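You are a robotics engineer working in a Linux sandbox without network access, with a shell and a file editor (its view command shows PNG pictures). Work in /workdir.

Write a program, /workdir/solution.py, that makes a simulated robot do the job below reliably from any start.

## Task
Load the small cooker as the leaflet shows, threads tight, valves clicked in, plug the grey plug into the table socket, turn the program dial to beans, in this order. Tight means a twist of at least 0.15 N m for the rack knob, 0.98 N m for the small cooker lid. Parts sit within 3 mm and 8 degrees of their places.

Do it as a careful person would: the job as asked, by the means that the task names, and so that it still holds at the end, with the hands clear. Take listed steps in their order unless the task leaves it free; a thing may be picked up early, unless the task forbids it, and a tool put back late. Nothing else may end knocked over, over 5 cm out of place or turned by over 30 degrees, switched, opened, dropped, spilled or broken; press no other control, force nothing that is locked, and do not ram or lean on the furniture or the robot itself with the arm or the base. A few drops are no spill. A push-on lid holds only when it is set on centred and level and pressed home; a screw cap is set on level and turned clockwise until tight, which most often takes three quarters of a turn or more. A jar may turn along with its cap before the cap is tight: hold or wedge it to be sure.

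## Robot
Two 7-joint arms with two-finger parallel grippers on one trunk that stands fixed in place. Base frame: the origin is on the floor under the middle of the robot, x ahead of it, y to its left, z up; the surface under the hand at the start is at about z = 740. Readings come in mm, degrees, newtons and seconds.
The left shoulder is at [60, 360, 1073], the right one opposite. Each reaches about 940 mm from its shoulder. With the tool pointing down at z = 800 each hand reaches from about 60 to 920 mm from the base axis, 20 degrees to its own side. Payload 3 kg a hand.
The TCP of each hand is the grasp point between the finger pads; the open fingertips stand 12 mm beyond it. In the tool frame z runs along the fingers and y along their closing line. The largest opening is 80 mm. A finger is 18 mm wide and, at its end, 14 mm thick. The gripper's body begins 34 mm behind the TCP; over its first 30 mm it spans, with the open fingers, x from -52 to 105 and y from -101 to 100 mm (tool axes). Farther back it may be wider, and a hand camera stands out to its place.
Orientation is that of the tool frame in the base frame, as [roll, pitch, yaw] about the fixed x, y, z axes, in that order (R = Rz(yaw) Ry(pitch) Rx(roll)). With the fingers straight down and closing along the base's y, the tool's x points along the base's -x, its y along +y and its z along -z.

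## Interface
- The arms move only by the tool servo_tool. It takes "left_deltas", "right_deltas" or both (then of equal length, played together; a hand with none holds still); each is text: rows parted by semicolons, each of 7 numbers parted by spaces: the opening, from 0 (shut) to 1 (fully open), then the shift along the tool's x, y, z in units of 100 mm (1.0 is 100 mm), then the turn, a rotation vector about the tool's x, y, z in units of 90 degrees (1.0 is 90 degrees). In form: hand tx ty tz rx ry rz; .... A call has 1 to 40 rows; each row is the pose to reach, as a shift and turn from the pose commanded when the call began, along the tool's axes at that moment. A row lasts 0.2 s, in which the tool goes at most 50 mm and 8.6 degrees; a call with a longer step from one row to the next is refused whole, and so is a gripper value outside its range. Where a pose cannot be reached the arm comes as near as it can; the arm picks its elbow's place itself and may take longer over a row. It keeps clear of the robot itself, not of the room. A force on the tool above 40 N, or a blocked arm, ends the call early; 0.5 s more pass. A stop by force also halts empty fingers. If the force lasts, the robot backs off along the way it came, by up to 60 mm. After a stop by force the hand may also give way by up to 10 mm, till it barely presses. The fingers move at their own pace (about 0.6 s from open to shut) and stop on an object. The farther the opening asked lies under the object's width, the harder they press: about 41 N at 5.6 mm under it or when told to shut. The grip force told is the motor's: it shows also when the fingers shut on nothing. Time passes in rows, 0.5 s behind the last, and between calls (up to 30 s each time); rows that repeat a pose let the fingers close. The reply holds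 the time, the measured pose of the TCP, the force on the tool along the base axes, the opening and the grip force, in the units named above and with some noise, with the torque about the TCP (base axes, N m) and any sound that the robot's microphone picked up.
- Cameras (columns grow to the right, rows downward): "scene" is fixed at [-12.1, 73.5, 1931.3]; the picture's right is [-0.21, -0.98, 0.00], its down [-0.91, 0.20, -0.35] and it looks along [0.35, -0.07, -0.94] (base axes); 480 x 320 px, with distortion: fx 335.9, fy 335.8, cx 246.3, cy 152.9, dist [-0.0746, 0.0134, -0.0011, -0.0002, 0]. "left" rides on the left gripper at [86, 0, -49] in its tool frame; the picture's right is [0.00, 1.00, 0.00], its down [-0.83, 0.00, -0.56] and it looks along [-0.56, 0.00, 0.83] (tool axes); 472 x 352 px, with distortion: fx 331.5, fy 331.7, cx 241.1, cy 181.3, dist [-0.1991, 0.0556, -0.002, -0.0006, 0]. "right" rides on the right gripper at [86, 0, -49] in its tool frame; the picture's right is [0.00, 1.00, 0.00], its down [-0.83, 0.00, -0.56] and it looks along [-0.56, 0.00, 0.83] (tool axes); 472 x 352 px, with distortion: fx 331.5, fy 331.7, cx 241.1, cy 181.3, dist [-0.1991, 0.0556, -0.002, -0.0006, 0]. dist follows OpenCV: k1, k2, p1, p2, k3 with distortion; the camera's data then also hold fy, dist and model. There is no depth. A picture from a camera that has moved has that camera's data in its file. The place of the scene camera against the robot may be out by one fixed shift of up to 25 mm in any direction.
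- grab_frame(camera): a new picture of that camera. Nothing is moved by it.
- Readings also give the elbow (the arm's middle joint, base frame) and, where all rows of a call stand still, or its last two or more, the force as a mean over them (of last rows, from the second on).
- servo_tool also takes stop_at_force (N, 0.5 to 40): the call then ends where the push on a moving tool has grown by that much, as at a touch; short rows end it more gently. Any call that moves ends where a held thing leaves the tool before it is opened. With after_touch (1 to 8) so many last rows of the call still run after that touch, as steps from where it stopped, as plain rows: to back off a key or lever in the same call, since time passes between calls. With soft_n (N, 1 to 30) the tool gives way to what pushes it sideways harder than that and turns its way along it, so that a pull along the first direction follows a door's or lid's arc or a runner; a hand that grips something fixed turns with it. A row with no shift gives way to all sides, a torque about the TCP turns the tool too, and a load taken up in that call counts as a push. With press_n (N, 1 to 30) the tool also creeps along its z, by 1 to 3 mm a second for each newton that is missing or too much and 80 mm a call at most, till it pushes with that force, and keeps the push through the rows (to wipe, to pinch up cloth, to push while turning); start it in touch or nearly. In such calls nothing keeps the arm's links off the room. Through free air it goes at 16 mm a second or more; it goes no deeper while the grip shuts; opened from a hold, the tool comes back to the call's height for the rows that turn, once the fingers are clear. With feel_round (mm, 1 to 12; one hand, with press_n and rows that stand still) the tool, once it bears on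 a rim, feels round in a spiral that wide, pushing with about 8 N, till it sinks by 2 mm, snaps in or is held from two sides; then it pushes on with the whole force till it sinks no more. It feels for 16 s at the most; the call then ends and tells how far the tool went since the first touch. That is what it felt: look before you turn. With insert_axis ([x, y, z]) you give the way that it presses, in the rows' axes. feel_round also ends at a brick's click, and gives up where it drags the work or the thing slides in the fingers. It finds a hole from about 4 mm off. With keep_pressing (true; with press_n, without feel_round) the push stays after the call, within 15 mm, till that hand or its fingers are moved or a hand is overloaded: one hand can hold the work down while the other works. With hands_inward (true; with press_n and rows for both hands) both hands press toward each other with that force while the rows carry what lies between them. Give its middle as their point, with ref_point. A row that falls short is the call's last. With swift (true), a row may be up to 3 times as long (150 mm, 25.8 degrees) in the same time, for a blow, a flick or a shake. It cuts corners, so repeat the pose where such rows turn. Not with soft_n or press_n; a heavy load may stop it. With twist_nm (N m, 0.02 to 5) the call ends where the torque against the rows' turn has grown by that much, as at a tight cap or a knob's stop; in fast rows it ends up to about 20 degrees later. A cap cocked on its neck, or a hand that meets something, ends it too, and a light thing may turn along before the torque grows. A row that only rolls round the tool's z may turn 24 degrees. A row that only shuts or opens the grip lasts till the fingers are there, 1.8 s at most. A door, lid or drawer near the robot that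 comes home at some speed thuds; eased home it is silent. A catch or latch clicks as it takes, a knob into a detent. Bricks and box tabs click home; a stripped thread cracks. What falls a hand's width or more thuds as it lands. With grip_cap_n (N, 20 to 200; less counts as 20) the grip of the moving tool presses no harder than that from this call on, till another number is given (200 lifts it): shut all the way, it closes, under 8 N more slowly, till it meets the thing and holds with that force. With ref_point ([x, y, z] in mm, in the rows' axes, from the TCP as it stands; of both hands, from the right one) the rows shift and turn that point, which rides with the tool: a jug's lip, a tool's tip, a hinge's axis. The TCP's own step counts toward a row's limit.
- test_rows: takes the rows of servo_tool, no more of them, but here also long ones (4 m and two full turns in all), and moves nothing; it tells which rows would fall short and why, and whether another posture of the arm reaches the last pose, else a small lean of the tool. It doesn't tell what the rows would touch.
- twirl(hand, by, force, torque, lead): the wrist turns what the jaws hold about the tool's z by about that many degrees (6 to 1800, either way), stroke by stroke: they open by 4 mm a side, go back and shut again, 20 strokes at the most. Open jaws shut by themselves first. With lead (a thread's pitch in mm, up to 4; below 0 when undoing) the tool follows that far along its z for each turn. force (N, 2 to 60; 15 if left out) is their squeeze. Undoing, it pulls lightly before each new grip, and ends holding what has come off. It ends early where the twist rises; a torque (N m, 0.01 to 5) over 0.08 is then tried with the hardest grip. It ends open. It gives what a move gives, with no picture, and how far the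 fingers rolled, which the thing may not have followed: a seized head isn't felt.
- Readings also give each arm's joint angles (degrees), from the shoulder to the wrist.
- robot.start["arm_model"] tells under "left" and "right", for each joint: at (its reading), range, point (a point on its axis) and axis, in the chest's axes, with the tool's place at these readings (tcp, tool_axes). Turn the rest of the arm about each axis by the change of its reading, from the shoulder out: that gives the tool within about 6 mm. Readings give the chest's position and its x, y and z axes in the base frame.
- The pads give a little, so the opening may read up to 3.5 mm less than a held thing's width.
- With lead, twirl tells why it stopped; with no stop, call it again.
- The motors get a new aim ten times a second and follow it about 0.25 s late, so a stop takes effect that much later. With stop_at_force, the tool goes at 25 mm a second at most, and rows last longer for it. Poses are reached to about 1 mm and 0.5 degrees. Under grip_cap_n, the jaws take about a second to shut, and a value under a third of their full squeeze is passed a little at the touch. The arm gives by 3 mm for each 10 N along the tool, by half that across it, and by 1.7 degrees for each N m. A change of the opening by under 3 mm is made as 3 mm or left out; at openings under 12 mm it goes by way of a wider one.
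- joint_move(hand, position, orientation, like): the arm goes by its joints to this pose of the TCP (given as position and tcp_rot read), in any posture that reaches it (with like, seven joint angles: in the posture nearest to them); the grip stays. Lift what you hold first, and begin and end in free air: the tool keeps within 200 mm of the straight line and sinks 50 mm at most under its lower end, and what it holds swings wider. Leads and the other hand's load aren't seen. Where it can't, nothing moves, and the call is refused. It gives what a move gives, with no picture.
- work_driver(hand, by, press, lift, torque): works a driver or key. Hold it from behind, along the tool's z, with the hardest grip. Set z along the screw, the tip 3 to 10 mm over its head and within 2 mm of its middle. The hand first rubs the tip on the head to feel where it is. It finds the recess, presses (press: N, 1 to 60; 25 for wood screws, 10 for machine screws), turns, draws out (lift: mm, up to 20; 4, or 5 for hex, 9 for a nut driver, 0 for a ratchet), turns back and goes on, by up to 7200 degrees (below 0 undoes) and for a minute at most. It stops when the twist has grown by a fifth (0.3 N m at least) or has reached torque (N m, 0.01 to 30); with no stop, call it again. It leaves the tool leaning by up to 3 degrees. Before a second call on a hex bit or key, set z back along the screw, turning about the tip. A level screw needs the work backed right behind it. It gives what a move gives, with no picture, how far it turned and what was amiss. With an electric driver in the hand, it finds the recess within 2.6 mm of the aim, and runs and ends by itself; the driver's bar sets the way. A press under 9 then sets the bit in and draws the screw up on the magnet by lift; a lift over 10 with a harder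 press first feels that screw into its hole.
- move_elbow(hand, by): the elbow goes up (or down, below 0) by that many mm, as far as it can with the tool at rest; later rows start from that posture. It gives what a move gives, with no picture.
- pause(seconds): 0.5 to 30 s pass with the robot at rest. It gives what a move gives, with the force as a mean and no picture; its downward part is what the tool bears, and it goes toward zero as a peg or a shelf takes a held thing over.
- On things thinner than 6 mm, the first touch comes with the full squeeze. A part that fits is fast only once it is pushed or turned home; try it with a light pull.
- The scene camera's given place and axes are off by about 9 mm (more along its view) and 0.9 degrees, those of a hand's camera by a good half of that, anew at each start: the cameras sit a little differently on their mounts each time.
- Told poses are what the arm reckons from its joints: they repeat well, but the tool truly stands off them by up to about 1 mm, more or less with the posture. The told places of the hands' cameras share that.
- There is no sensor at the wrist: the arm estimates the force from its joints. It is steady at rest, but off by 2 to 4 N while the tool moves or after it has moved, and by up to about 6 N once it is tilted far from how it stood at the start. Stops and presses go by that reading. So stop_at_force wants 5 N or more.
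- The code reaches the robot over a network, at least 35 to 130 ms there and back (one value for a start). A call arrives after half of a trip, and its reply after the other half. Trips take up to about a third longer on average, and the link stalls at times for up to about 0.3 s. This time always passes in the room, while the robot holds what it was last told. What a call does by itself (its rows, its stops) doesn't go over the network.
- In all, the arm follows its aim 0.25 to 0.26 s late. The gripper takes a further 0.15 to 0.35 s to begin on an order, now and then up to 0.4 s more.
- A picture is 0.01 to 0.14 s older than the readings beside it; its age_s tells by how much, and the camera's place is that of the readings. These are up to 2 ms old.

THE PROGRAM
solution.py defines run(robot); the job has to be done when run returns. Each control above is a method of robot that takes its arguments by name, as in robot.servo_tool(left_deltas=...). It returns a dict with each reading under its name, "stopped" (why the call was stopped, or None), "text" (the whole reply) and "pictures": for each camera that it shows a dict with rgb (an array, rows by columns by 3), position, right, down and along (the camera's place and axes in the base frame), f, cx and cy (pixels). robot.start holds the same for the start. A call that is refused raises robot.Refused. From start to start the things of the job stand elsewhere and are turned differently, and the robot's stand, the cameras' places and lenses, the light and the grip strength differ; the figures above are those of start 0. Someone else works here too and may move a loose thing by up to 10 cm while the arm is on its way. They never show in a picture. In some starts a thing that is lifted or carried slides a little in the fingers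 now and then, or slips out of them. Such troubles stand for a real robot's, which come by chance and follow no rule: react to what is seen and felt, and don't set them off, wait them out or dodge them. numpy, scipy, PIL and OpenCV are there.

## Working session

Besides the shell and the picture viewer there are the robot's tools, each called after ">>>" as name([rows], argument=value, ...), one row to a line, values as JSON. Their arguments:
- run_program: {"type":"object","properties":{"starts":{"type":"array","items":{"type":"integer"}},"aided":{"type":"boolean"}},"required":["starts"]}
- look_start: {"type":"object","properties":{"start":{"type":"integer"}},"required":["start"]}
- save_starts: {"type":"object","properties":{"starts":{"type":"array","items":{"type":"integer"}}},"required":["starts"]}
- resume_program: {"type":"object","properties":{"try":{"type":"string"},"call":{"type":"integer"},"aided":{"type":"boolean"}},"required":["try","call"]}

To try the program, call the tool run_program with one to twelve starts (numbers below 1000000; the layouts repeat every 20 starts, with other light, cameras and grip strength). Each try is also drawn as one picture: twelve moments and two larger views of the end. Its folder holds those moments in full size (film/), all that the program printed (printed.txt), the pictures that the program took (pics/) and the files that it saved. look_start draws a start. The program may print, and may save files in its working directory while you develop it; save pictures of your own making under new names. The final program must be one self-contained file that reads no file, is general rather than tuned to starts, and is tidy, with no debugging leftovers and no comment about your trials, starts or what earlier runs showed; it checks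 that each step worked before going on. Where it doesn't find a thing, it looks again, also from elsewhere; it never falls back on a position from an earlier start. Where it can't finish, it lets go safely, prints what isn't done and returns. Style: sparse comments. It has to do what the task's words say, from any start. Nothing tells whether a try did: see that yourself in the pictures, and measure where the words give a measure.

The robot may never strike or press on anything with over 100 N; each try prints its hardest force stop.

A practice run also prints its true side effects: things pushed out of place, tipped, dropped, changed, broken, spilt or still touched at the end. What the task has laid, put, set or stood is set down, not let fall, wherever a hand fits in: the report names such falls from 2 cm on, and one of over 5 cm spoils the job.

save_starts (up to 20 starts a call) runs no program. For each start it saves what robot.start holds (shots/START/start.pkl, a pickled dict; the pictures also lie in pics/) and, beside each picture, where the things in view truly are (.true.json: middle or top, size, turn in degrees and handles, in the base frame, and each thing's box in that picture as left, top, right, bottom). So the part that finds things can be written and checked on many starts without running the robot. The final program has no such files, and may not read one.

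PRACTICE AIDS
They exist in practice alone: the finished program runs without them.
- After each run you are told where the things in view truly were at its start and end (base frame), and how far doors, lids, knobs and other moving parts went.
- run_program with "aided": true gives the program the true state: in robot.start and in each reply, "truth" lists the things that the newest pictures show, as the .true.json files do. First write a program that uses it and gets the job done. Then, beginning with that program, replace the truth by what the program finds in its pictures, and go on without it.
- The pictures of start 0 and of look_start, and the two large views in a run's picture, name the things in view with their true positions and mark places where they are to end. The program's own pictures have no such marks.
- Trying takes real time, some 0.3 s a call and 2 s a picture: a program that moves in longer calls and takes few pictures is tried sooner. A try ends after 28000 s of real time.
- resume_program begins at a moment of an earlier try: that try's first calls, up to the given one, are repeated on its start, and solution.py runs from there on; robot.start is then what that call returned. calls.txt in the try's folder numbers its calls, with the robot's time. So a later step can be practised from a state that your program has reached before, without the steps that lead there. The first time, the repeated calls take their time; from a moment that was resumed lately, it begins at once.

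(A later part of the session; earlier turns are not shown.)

```bash
cd /workdir && ls -la . src dev && wc -l src/* dev/*.py
```

```text
.:
total 104
drwxr-xr-x 10 agent agent  4096 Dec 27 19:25 .
drwxr-xr-x 22 root  root   4096 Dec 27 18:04 ..
drwxr-xr-x  2 agent agent  4096 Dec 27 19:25 __pycache__
drwxr-xr-x  2 agent agent  4096 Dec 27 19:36 dev
drwxr-xr-x  2 agent agent  4096 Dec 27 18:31 pics
drwxr-xr-x 22 agent agent  4096 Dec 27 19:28 runs
drwxr-xr-x 22 agent agent  4096 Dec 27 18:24 shots
-rw-r--r--  1 agent agent 31897 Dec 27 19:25 solution.py
drwxr-xr-x  2 agent agent  4096 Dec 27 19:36 src
drwxr-xr-x  3 agent agent  4096 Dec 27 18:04 start0
drwxr-xr-x  2 agent agent  4096 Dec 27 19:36 tmp
-rw-r--r--  1 agent agent 23031 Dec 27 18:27 truth_all.txt

dev:
total 144
drwxr-xr-x  2 agent agent 4096 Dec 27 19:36 .
drwxr-xr-x 10 agent agent 4096 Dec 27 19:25 ..
-rwxr-xr-x  1 agent agent  118 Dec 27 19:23 build.sh
-rw-r--r--  1 agent agent  968 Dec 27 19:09 crop.py
-rw-r--r--  1 agent agent  605 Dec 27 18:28 e1.py
-rw-r--r--  1 agent agent 1497 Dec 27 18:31 e2.py
-rw-r--r--  1 agent agent  999 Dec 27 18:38 e3.py
-rw-r--r--  1 agent agent 1331 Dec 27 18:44 e4.py
-rw-r--r--  1 agent agent 1639 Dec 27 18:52 e5.py
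-rw-r--r--  1 agent agent 1475 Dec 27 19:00 e6.py
-rw-r--r--  1 agent agent 2414 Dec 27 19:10 e7.py
-rw-r--r--  1 agent agent 4524 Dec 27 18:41 fit0.py
-rw-r--r--  1 agent agent 2977 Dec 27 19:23 hooks.py
-rw-r--r--  1 agent agent 1952 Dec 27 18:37 kin.py
-rw-r--r--  1 agent agent 4122 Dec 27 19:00 kin2.py
-rwxr-xr-x  1 agent agent  258 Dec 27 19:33 lg.sh
-rw-r--r--  1 agent agent 2671 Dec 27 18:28 lib0.py
-rw-r--r--  1 agent agent 3527 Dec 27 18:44 lib1.py
-rw-r--r--  1 agent agent  827 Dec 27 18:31 mont.py
-rw-r--r--  1 agent agent 1048 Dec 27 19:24 offline.py
-rw-r--r--  1 agent agent 1071 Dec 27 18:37 t1.py
-rw-r--r--  1 agent agent  730 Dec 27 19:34 t10.py
-rw-r--r--  1 agent agent 1850 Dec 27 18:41 t2.py
-rw-r--r--  1 agent agent 1043 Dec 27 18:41 t3.py
-rw-r--r--  1 agent agent 2007 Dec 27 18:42 t4.py
-rw-r--r--  1 agent agent 1597 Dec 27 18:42 t5.py
-rw-r--r--  1 agent agent 1978 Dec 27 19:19 t6.py
-rw-r--r--  1 agent agent 1474 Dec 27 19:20 t7.py
-rw-r--r--  1 agent agent  646 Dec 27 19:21 t8.py
-rw-r--r--  1 agent agent 1323 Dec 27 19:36 t9.py
-rw-r--r--  1 agent agent 1869 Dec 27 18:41 vis0.py
-rw-r--r--  1 agent agent 6336 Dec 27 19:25 x1.py
-rw-r--r--  1 agent agent 1861 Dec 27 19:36 x2.py

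src:
total 48
drwxr-xr-x  2 agent agent  4096 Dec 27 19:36 .
drwxr-xr-x 10 agent agent  4096 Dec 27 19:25 ..
-rw-r--r--  1 agent agent  7864 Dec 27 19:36 a_geometry.py
-rw-r--r--  1 agent agent 11029 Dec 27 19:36 b_arm.py
-rw-r--r--  1 agent agent  7440 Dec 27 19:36 d_plan.py
-rw-r--r--  1 agent agent 12011 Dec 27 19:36 e_job.py
  205 src/a_geometry.py
  231 src/b_arm.py
  150 src/d_plan.py
  285 src/e_job.py
   15 dev/crop.py
   12 dev/e1.py
   34 dev/e2.py
   27 dev/e3.py
   18 dev/e4.py
   25 dev/e5.py
   22 dev/e6.py
   33 dev/e7.py
   67 dev/fit0.py
   41 dev/hooks.py
   36 dev/kin.py
   49 dev/kin2.py
   52 dev/lib0.py
   60 dev/lib1.py
   16 dev/mont.py
   16 dev/offline.py
   13 dev/t1.py
   10 dev/t10.py
   31 dev/t2.py
   15 dev/t3.py
   26 dev/t4.py
   17 dev/t5.py
   30 dev/t6.py
   14 dev/t7.py
    9 dev/t8.py
   14 dev/t9.py
   33 dev/vis0.py
   96 dev/x1.py
   39 dev/x2.py
 1741 total
```

```bash
cd /workdir && cat src/a_geometry.py
```

```text
"""Loads the small cooker as its leaflet shows, plugs it in and sets its dial to beans.

Lengths are in mm and angles in degrees. A pose is a 4 x 4 matrix in the base frame. A part's own frame has
its origin in the middle of its foot and z pointing up when the part stands as it does in the cooker.
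"""
import itertools

import cv2
import numpy as np
from scipy.optimize import least_squares
from scipy.spatial.transform import Rotation

TABLE = 740.0


class Failed(Exception):
    """A step did not work."""


def vec(*values):
    return np.array(values, float)


def norm(v):
    return np.linalg.norm(v, axis=-1)


def unit(v):
    return v / (norm(v)[..., None] + 1e-12)


def wrap(angle):
    return (angle + 180) % 360 - 180


def bearing(v):
    return np.degrees(np.arctan2(v[..., 1], v[..., 0]))


def shift(x=0.0, y=0.0, z=0.0):
    T = np.eye(4)
    T[:3, 3] = x, y, z
    return T


def turn(x=0.0, y=0.0, z=0.0):
    T = np.eye(4)
    T[:3, :3] = Rotation.from_rotvec([x, y, z], degrees=True).as_matrix()
    return T


def inverse(T):
    return np.linalg.inv(T)


def place_of(T):
    return T[:3, 3].copy()


def rotvec_of(T):
    return Rotation.from_matrix(T[:3, :3]).as_rotvec(degrees=True)


def lean_of(T):
    return np.degrees(np.arccos(np.clip(T[2, 2], -1, 1)))


def carry(T, points):
    return points @ T[:3, :3].T + T[:3, 3]


def put_at(T, place):
    return shift(*(place - place_of(T))) @ T


def pointing(yaw=0.0, pitch=0.0):
    """Fingers down and the camera on the -x side, the fingers then swung towards +x by pitch, all turned by yaw."""
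    return turn(z=yaw) @ turn(y=180 - pitch)


def between(A, B, step, angle, spin=0):
    """Poses after A up to B in even steps; spin adds whole turns about the upright."""
    rotation = Rotation.from_matrix(B[:3, :3] @ A[:3, :3].T)
    q = rotation.as_quat()
    yaw = wrap(2 * np.degrees(np.arctan2(q[2], q[3])))
    swing = rotvec_of(turn(z=-yaw) @ B @ inverse(A))
    yaw += 360 * spin
    way = place_of(B) - place_of(A)
    count = int(max(1, np.ceil(norm(way) / step), np.ceil(np.hypot(yaw, norm(swing)) / angle)))
    return [put_at(turn(z=yaw * f) @ turn(*swing * f) @ A, place_of(A) + way * f)
            for f in np.arange(1, count + 1) / count]


class Box:
    def __init__(self, x, y, z, frame=np.eye(4)):
        low, high = np.array([x, y, z], float).T
        self.frame, self.half = frame @ shift(*(low + high) / 2), (high - low) / 2
        self.radius = norm(self.half)

    def distance(self, local):
        d = np.abs(local) - self.half
        return norm(np.maximum(d, 0)) + np.minimum(d.max(-1), 0)

    def skin(self, pitch):
        axes = [np.linspace(-h, h, int(np.ceil(2 * h / pitch)) + 1) for h in self.half]
        grid = np.stack(np.meshgrid(*axes), -1).reshape(-1, 3)
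        return carry(self.frame, grid[self.distance(grid) > -1e-6])


class Tube:
    def __init__(self, outer, z, inner=None, frame=np.eye(4)):
        self.frame, self.outer, self.inner = frame @ shift(z=sum(z) / 2), outer, inner
        self.half = (z[1] - z[0]) / 2
        self.radius = np.hypot(outer, self.half)

    def distance(self, local):
        r = np.hypot(local[..., 0], local[..., 1])
        across = r - self.outer if self.inner is None else np.maximum(r - self.outer, self.inner - r)
        along = np.abs(local[..., 2]) - self.half
        return np.hypot(np.maximum(across, 0), np.maximum(along, 0)) + np.minimum(np.maximum(across, along), 0)

    def skin(self, pitch):
        a = np.linspace(0, 2 * np.pi, max(8, int(2 * np.pi * self.outer / pitch)), endpoint=False)
        heights = np.linspace(-self.half, self.half, int(np.ceil(2 * self.half / pitch)) + 1)
        return carry(self.frame, np.vstack([np.c_[self.outer * np.cos(a), self.outer * np.sin(a), 0 * a + z]
                                            for z in heights]))


def both(half):
    return -half, half


# Places on the cooker (panel towards -x), on the lid (handle along x) and on the socket (face towards -x).
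RIM = 185.0
CUP_HOLDER = turn(z=-62) @ shift(133.5, 0, 133) @ turn(z=90)
SPOON_HOLDER = turn(z=118) @ shift(134.5, 0, 130)
DIAL = shift(-120, 0, 87)
FLOAT_SEAT = shift(-41.2, 55.9, 55.3)
STEAM_PIN = shift(35, 56.6, 59.4)
LID_HANDLE = shift(0, -12.2, 81)

SHAPES = {
    'cooker': [Tube(115, (0, RIM), 93), Tube(100, (0, 60)), Box((-121, -100), both(54), (40, 162)),
               Box((110, 139), both(29), (166, 183), turn(z=65)), Box((110, 139), both(29), (166, 183), turn(z=-115)),
               Box((-25, 6), both(29), (-45, 0), SPOON_HOLDER), Box(both(24), (-16, 25), (-28, 0), CUP_HOLDER)],
    'dial': [Box((-23, 0), both(19), both(19), DIAL)],
    'leaflet': [Box((-97, 100), both(230), (145, 159)), Box((-88, 100), both(223), (0, 145)),
                Box((100, 200), both(900), (0, 900)),
                Box((0, 90), both(213), (0, 332), shift(-99, 0, 160) @ turn(y=36))],
    'socket': [Box((0, 50), both(44), (0, 91))],
    'block': [Box(both(18), both(18), (0, 16))],
    'pot': [Tube(93, (0, 140), 90), Tube(100, (137, 140), 90)],
    'rack': [Tube(71, (0, 17)), Tube(6, (0, 100)), Tube(3, (100, 112))],
    'bean pan': [Tube(82, (0, 42), 79), Tube(82, (0, 26)), Tube(13, (0, 42))],
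    'rice pan': [Tube(82, (0, 42), 79), Tube(82, (0, 26)), Tube(13, (0, 42))],
    'knob': [Tube(15, (0, 22))],
    'lid': [Tube(115, (0, 28)), Tube(103, (0, 40)), Tube(88, (0, 47)), Box(both(72), both(11), (-40, 11), LID_HANDLE),
            Tube(11, (-12, 0), None, FLOAT_SEAT), Tube(4, (-15, 0), None, STEAM_PIN)],
    'steam valve': [Tube(13.5, (0, 24))],
    'float valve': [Tube(3.5, (0, 10)), Tube(7, (10, 24))],
    'drip cup': [Box(both(20), both(12), (0, 42))],
    'spoon': [Box(both(2), both(25), (0, 66)), Box(both(7), both(9), (66, 170))],
    'plug': [Box((-27, 0), both(13.5), (0, 24)), Box((0, 21), both(7), (2, 19)), Box((-42, -27), both(6), (6, 18))],
}

HAND = np.vstack([solid.skin(pitch) for solid, pitch in [
    (Box(both(18), both(93), (-40, -34)), 12), (Box(both(22), both(101), (-70, -43)), 14),
    (Box(both(31), both(101), (-100, -80)), 20), (Box(both(30), both(90), (-145, -107)), 22),
    (Box((72, 104), both(14), (-84, -49)), 14), (Box((30, 88), both(15), (-100, -72)), 20),
    (Box((-52, -27), both(15), (-82, -47)), 13), (Tube(46, (-280, -107)), 25)]])
FINGER = np.vstack([Box(both(9), (0, 14), (-8, 12)).skin(7), Box(both(10), (3, 20), (-18, -12)).skin(9),
                    Box(both(11), (5, 26), (-34, -22)).skin(11)])


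def hand_points(gap):
    finger = FINGER + vec(0, gap / 2, 0)
    return np.vstack([HAND, finger, finger * vec(1, -1, 1)])


def part_points(name):
    return np.vstack([solid.skin(max(6, solid.radius / 6)) for solid in SHAPES[name]])


class World(dict):
    """The poses of the things found so far, by name."""

    def room(self, points, skip=(), floor=0.0, far=60.0):
        """The least distance, up to far, from each set of points to the things and to the table less floor."""
        least = np.minimum(points[..., 2].min(-1) - TABLE + floor, far)
        low, high = points.min(-2), points.max(-2)
        for name, T in self.items():
            for solid in SHAPES[name] if name not in skip else ():
                frame = T @ solid.frame
                middle = frame[:3, 3]
                near = norm(np.clip(middle, low, high) - middle) - solid.radius < least
                if near.any():
                    local = (points[near] - middle) @ frame[:3, :3]
                    least[near] = np.minimum(least[near], solid.distance(local).min(-1))
        return least

    def room_at(self, poses, points, skip=(), floor=0.0):
        poses = np.array(poses)
        chunks = np.array_split(poses, len(poses) // 200 + 1)
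        return np.concatenate([self.room(points @ c[:, :3, :3].transpose(0, 2, 1) + c[:, None, :3, 3], skip, floor)
                               for c in chunks])
```

```bash
cd /workdir && cat src/b_arm.py
```

```text
class Chain:
    """The kinematics of one arm, for many postures at once."""

    def __init__(self, model, chest, chest_axes):
        axes = np.array(chest_axes, float).T
        self.zero = np.array(model['at'], float)
        self.low, self.high = np.array(model['range'], float).T
        self.points = np.array(model['point']) @ axes.T + chest
        self.axes = unit(np.array(model['axis']) @ axes.T)
        self.cross = np.array([np.cross(np.eye(3), a) for a in self.axes])
        self.tcp = axes @ model['tcp'] + chest
        self.tool = Rotation.from_matrix(axes @ np.array(model['tool_axes']).T).as_matrix()

    def forward(self, q):
        angles = np.radians(q - self.zero)[..., None, None]
        R, t = np.tile(np.eye(3), (len(q), 1, 1)), np.zeros((len(q), 3))
        points, axes = [], []
        for i, K in enumerate(self.cross):
            points.append(R @ self.points[i] + t)
            axes.append(R @ self.axes[i])
            R = R @ (np.eye(3) + np.sin(angles[:, i]) * K + (1 - np.cos(angles[:, i])) * (K @ K))
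            t = points[-1] - R @ self.points[i]
        return R @ self.tcp + t, R @ self.tool, np.stack(points, 1), np.stack(axes, 1)

    def solve(self, goals, q, rounds):
        for _ in range(rounds):
            place, R, points, axes = self.forward(q)
            off = Rotation.from_matrix(goals[..., :3, :3] @ R.transpose(0, 2, 1)).as_rotvec()
            error = np.hstack([goals[..., :3, 3] - place, 300 * off])
            miss = norm(error)
            if miss.max() < 1:
                break
            J = np.concatenate([np.cross(axes, place[:, None] - points), 300 * axes], 2).transpose(0, 2, 1)
            error *= np.minimum(1, 150 / (miss + 1e-9))[:, None]
            free = np.ones_like(q)
            for _ in range(2):
                Jf = J * free[:, None]
                pull = np.linalg.solve(Jf @ Jf.transpose(0, 2, 1) + 300 * np.eye(6), error[..., None])
                step = np.degrees((Jf * pull).sum(1))
                free *= ~((q <= self.low) & (step < 0) | (q >= self.high) & (step > 0))
            q = np.clip(q + step, self.low, self.high)
        return q, miss

    def seeds(self, goals):
        """A few postures to start from for each goal, elbow up."""
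        heading = bearing(goals[:, :3, 3] - self.points[0]) * np.sign(self.axes[0, 2])
        middle = (self.low[6] + self.high[6]) / 2
        kinds = [(0, 0, 0, 110, 0, 70, middle + roll) for roll in (-110, 0, 110)]
        kinds += [(-35 * side, 25, 30 * side, 110, -70 * side * flip, 90, middle + roll)
                  for side in (-1, 1) for flip in (-1, 1) for roll in (-80, 80)]
        kinds += [(55 * side, -20, -75 * side, 150, -50 * side, 50, middle + roll) for side in (-1, 1) for roll in (-80, 80)]
        q = np.tile(np.array(kinds, float), (len(goals), 1, 1))
        q[..., 0] += heading[:, None]
        return q

    def strain(self, q, world):
        """How awkward the postures are: near a joint's end, stretched out, or with a link near a thing."""
        margin = np.minimum(q - self.low, self.high - q)
        _, _, points, axes = self.forward(q)
        elbow, wrist = points[:, 3], points[:, 5]
        links = [wrist + axes[:, 5] * s for s in (-60, 0, 60)] + [wrist + (elbow - wrist) * f for f in (.3, .6, 1)]
        room = world.room(np.stack(links, 1), far=130) - 70
        return ((20 / (margin + .5)) ** 2).clip(0, 200).sum(1) + (np.maximum(0, 50 - q[:, 3]) / 8) ** 2 \
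            + (np.maximum(0, 40 - room) / 10) ** 3 + np.maximum(0, 1200 - elbow[:, 2]) / 100

    def track(self, q, paths, world):
        """The worst strain met when each posture follows its own row of poses."""
        worst = np.zeros(len(q))
        for i in range(paths.shape[-3]):
            q, miss = self.solve(paths[..., i, :, :], q, 7)
            worst = np.maximum(worst, self.strain(q, world) + 1000 * (miss > 3))
        return worst

    def best_postures(self, paths, world):
        """For each row of poses, the best posture to begin it in and the strain of following it."""
        seeds = self.seeds(paths[:, 0])
        paths = np.repeat(paths, seeds.shape[1], 0)
        q, miss = self.solve(paths[:, 0], seeds.reshape(-1, 7), 22)
        strain, found = np.full(len(q), 1e4), miss < 3
        if found.any():
            strain[found] = self.track(q[found], paths[found], world)
        strain = strain.reshape(seeds.shape[:2])
        return q.reshape(seeds.shape)[np.arange(len(seeds)), strain.argmin(1)], strain.min(1)


def stations(poses, step=130, angle=30):
    return [poses[0]] + [T for A, B in zip(poses, poses[1:]) for T in between(A, B, step, angle)]


def padded(paths):
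    longest = max(map(len, paths))
    return np.array([path + path[-1:] * (longest - len(path)) for path in paths])


class Link:
    """The robot and its latest readings."""

    def __init__(self, robot):
        self.robot, self.readings = robot, dict(robot.start)

    def call(self, control, **arguments):
        try:
            reply = getattr(self.robot, control)(**arguments)
        except self.robot.Refused as refusal:
            raise Failed('%s was refused: %s' % (control, refusal))
        self.readings.update(reply)
        return reply


class Arm:
    def __init__(self, link, side, world):
        self.link, self.side, self.world = link, side, world
        start = link.readings
        self.chain = Chain(start['arm_model'][side], vec(*start['chest position']), start['chest axes'])
        self.opening = self.gap
        self.load, self.in_hand = None, None

    def reading(self, name):
        return np.array(self.link.readings['%s_%s' % (self.side, name)], float)

    @property
    def pose(self):
        T = shift(*self.reading('position'))
        T[:3, :3] = Rotation.from_euler('xyz', self.reading('tcp_rot'), degrees=True).as_matrix()
        return T

    @property
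    def gap(self):
        return float(self.reading('finger_gap'))

    @property
    def load_pose(self):
        return self.pose @ self.in_hand

    def rows(self, poses):
        back = inverse(self.pose)
        rows = [[self.opening / 80, *place_of(back @ T) / 100, *rotvec_of(back @ T) / 90] for T in poses]
        return {self.side + '_deltas': ';'.join(' '.join('%.5f' % v for v in row) for row in rows)}

    def play(self, poses, **options):
        for i in range(0, len(poses), 40):
            reply = self.link.call('servo_tool', **self.rows(poses[i:i + 40]), **options)
            if reply['stopped']:
                break
        return reply

    def line(self, goal, step=30, angle=7, **options):
        return self.play(between(self.pose, goal, step, angle) + [goal], **options)

    def off(self, goal):
        return norm(place_of(goal) - place_of(self.pose)) + 2 * norm(rotvec_of(inverse(self.pose) @ goal))

    def go(self, goal, step=30):
        reply = self.line(goal, step)
        if not reply['stopped'] and self.off(goal) > 2:
            reply = self.line(goal, step)
        if reply['stopped'] or self.off(goal) > 5:
            raise Failed('the %s hand did not get there (%s)' % (self.side, reply['stopped'] or 'out of reach'))

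    def touch(self, way, force=7, step=3, **options):
        """Moves by up to way; tells whether it met something."""
        return bool(self.line(shift(*way) @ self.pose, step, stop_at_force=force, **options)['stopped'])

    def jaws(self, opening, **options):
        self.opening = float(np.clip(opening, 0, 80))
        return self.play([self.pose] * 3, **options)

    def points(self):
        points = hand_points(max(self.gap, self.opening))
        return np.vstack([points, carry(self.in_hand, part_points(self.load))]) if self.load else points

    def routes(self, goal):
        """The ways to goal that keep clear of the things, lowest first: up, across and down."""
        start, points = self.pose, self.points()
        needed = min(25, self.world.room_at([start, goal], points).min() - 2)
        top = max(start[2, 3], goal[2, 3])
        for height, spin in itertools.product([0, *np.arange(top, max(top + 1, 1300), 40)], (0, -1, 1)):
            A, B = (shift(z=max(0, height - T[2, 3])) @ T for T in (start, goal))
            if abs(wrap(bearing(B[:3, 1]) - bearing(A[:3, 1])) + 360 * spin) < 310:
                rows = between(start, A, 45, 8) + [A] + between(A, B, 45, 8, spin) + [B] + between(B, goal, 45, 8)
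                if self.world.room_at(stations([start] + rows, 23, 8), points).min() >= needed:
                    yield rows

    def travel(self, goal, then=()):
        """Goes to goal through free air, arriving in a posture from which the poses then can be followed."""
        routes = list(itertools.islice(self.routes(goal), 6))
        if not routes:
            raise Failed('no free way for the %s hand' % self.side)
        onward = stations([goal, *then])
        paths = padded([rows[1::2] + onward for rows in routes])
        strain = self.chain.track(np.tile(self.reading('joint angles'), (len(paths), 1)), paths, self.world)
        choice = np.argmin(strain + [.1 * len(rows) for rows in routes])
        best = self.chain.best_postures(np.array([onward]), self.world)[1][0]
        if strain[choice] < (1000 if self.load else best + 12):
            reply = self.play(routes[choice] + [goal])
            if reply['stopped']:
                raise Failed('the %s hand was stopped on its way (%s)' % (self.side, reply['stopped']))
            if self.off(goal) < 10:
                return self.go(goal) if self.off(goal) > 2 else None
        self.refold(goal, onward)

    def refold(self, goal, onward):
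        """Changes the posture by a joint move, high above the things."""
        A, B = (put_at(T, vec(min(T[0, 3], 520), T[1, 3], max(T[2, 3], 1190))) for T in (self.pose, goal))
        self.play(next(self.routes(A), [self.pose]))
        like = self.chain.best_postures(np.array([stations([B, goal])[:-1] + onward]), self.world)[0][0]
        self.link.call('joint_move', hand=self.side, position=place_of(B).tolist(), like=like.tolist(),
                       orientation=Rotation.from_matrix(B[:3, :3]).as_euler('xyz', degrees=True).tolist())
        self.play(next(self.routes(goal), [self.pose]))
        self.go(goal)

    def feel(self, way, force, width):
        """Feels round for the opening ahead and presses into it; tells whether something clicked."""
        reply = self.play([self.pose] * 5, press_n=force, feel_round=width, insert_axis=self.in_tool(way))
        return clicked(reply)

    def press(self, way, force, rows=8):
        return clicked(self.play([self.pose] * rows, press_n=force, insert_axis=self.in_tool(way)))

    def in_tool(self, way):
        return (self.pose[:3, :3].T @ way).tolist()

    def short_of(self, goal, way):
        return (place_of(goal) - place_of(self.pose)) @ way


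def clicked(reply):
    heard = [line for line in reply['text'].split('\n') if line.startswith('heard')]
    return any(word in line for line in heard for word in ('snap', 'click'))
```

```bash
cd /workdir && cat src/d_plan.py
```

```text
class Grip:
    """A way to hold a part: the tool's pose in the part's frame, the opening before it and the width held."""

    def __init__(self, tool, opening, width, cost=0.0):
        self.tool, self.opening, self.width, self.cost = tool, opening, width, cost


def upright(height, opening, width, pitches=(0,), yaws=(0,)):
    return [Grip(shift(z=height + max(0, abs(pitch) - 35) * .3) @ pointing(yaw, pitch), opening, width, abs(pitch) / 10)
            for yaw in yaws for pitch in pitches]


def lying(length, opening, width):
    """Grips on a part that lies with its x up, leaning so that they also serve once it stands."""
    return [Grip(shift(9.3, 0, length) @ pointing(yaw, pitch), opening, width, cost)
            for yaw, pitch, cost in [(180, 55, 0), (180, 65, 2), (0, -62, 0), (0, -70, 2)]]


LEANS = (0, 15, -15, 28, -30, -45, -55)
GRIPS = {
    'pot': [Grip(shift(0, 92, 127) @ pointing(yaw), 40, 3) for yaw in (0, 180)],
    'rack': upright(105, 50, 10.6, yaws=range(0, 120, 20)),
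    'bean pan': upright(45.5, 55, 24.6),
    'rice pan': upright(45.5, 55, 24.6),
    'knob': upright(17, 50, 28, LEANS),
    'lid': [Grip(LID_HANDLE @ shift(z=3) @ pointing(yaw), 55, 17.6) for yaw in (0, 180)],
    'steam valve': upright(18, 48, 25, LEANS),
    'float valve': lying(22, 32, 13),
    'drip cup': upright(40, 58, 38, (0, 20, -20, 30, -30, 40, -40), (90, -90)),
    'spoon': lying(105, 36, 16),
    'plug': [Grip(shift(-16, 0, 18) @ pointing(yaw, pitch), 48, 26, cost)
             for yaw, pitch, cost in [(180, -35, 0), (0, 25, 3)]],
}
ROUND = [turn(z=a) for a in range(0, 360, 15)]
SYMMETRY = {'lid': [turn()], 'plug': [turn()], 'drip cup': [turn(), turn(z=180)], 'spoon': [turn(), turn(z=180)],
            'rack': [turn(), turn(z=120), turn(z=240)]}


def spins(name, T):
    """The poses in which the part looks as it does in T; one that lies keeps its x up."""
    return [T @ S for S in SYMMETRY.get(name, ROUND)] if lean_of(T) < 45 else [T]


def backed(T, distance):
    return T @ shift(z=-distance)


def raised(T, height):
    return shift(z=height) @ T


def crowding(room):
    return (np.maximum(0, 14 - room) / 5) ** 2 + 1000 * (room < 1)


class Plan:
    """The arm and grip for moving a part, with the tool's poses where it takes and leaves it."""

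    def __init__(self, cost, arm, grip, take, leave):
        self.cost, self.arm, self.grip, self.take, self.leave = cost, arm, grip, take, leave

    def path(self):
        height = max(self.take[2, 3], self.leave[2, 3]) + 70
        return [backed(self.take, 70), self.take, raised(self.take, height - self.take[2, 3]),
                raised(self.leave, height - self.leave[2, 3]), self.leave]


def tool_costs(world, arm, name, poses, gap, way):
    """What it costs to bring the tool to each of the poses from way(pose)."""
    points = hand_points(gap)
    room = np.minimum(world.room_at(poses, points, [name], floor=15),
                      world.room_at([way(T, 30) for T in poses], points, [name]))
    across = np.array([T[1, 3] for T in poses]) * (-1 if arm.side == 'left' else 1)
    cost = crowding(room) + np.maximum(0, across) / 40
    free = np.flatnonzero(cost < 1000)
    if len(free):
        paths = np.array([[way(poses[i], 70), poses[i]] for i in free])
        cost[free] += arm.chain.best_postures(paths, world)[1]
    return cost


def make_plan(world, arms, name, goals, grips):
    """The cheapest way to bring a part from where it is to one of the goals, or None."""
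    starts = spins(name, world[name])
    plans = []
    for arm, grip in itertools.product(arms, grips):
        takes, leaves = ([T @ grip.tool for T in poses] for poses in (starts, goals))
        cost = tool_costs(world, arm, name, takes, grip.opening, backed)[:, None]
        if cost.min() < 1000:
            cost = cost + tool_costs(world, arm, name, leaves, grip.width + 10, raised) + grip.cost
            cost += np.array([[norm(rotvec_of(inverse(A) @ B)) for B in leaves] for A in takes]) / 90
            for i, j in zip(*np.unravel_index(np.argsort(cost, None)[:4], cost.shape)):
                plans.append(Plan(cost[i, j], arm, grip, takes[i], leaves[j]))
    plans = sorted((plan for plan in plans if plan.cost < 1000), key=lambda plan: plan.cost)[:16]
    for arm in arms:
        own = [plan for plan in plans if plan.arm is arm]
        if own:
            strain = arm.chain.best_postures(padded([stations(plan.path()) for plan in own]), world)[1]
            for plan, extra in zip(own, strain):
                plan.cost += min(extra, 40)
    return min(plans, key=lambda plan: plan.cost, default=None)


def loose_grips(name):
    """Grips that only have to move a part across the table."""
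    if name in ('float valve', 'spoon'):
        middle, opening, width = {'float valve': (17, 32, 13), 'spoon': (92, 36, 16)}[name]
        flat = shift(-7, 0, middle) @ turn(y=90)
        grips = [Grip(flat @ shift(z=14.5 + abs(pitch) / 18) @ turn(z=yaw) @ shift(-4 * np.sign(pitch)) @ pointing(0, pitch),
                      opening, width, abs(pitch) / 15) for yaw in (0, 180) for pitch in (0, 25, -20, -35)]
        if name == 'float valve':
            grips += [Grip(flat @ shift(5, 0, 14.5 + abs(pitch) / 18) @ turn(z=yaw) @ shift(-4 * np.sign(pitch))
                           @ pointing(0, pitch), 42, 22.5, 6) for yaw in (90, -90) for pitch in (0, 25, -20, -35)]
        return grips
    if name == 'drip cup':
        pitches = (0, 25, -25, -45)
        return upright(34, 58, 38, pitches, (90, -90)) + upright(34, 42, 23, pitches, (0, 180))
    return GRIPS[name]


def free_spots(world, name):
    """Poses for the part on open stretches of the table before the cooker, the roomiest first."""
    cooker = place_of(world['cooker'])
    places = [vec(x, cooker[1] + y, TABLE) for x in np.arange(340, cooker[0] + 21, 40) for y in range(-330, 331, 30)]
    column = np.array([[0, 0, z] for z in (10, 60, 120, 180)], float)
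    room = world.room(np.array(places)[:, None] + column, [name], floor=1000, far=150)
    order = np.argsort(-room + [abs(place[0] - 440) / 8 + abs(abs(place[1]) - 200) / 8 for place in places])
    lie = {'float valve': shift(z=7) @ turn(y=-90) @ shift(z=-12), 'spoon': shift(z=7) @ turn(y=-90) @ shift(z=-85)}
    yaws = {'float valve': (0, 90, -90, 180), 'spoon': (0, -45, 45), 'drip cup': (0, 90)}.get(name, (0,))
    least = 110 if name == 'spoon' else 70
    return [shift(*places[i]) @ turn(z=yaw) @ lie.get(name, np.eye(4)) for i in order if room[i] > least for yaw in yaws]


def way_out(world, arm):
    """Rows that lift the load, first sliding it aside if something hangs over it."""
    start, points = arm.pose, arm.points()
    ways = [[start, backed(start, 60)], [start, raised(start, 60)]]
    for distance, heading in itertools.product((10, 20, 35), range(0, 360, 30)):
        aside = shift(*carry(turn(z=heading), vec(distance, 0, 2))) @ start
        ways.append([aside, raised(aside, 60)])
    begun = min(2, world.room_at([start], points, floor=1000)[0] - 2.5)

    def worth(way):
        slide, rise = (world.room_at(between(A, B, 8, 8), points, floor=1000).min() for A, B in zip([start] + way, way))
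        return min(rise, 9) - norm(place_of(way[0]) - place_of(start)) / 8 - 100 * (slide < begun)

    first, second = ways[0] if worth(ways[0]) >= 9 else max(ways, key=worth)
    return between(start, first, 8, 8) + [first] + between(first, second, 15, 8) + [second]
```

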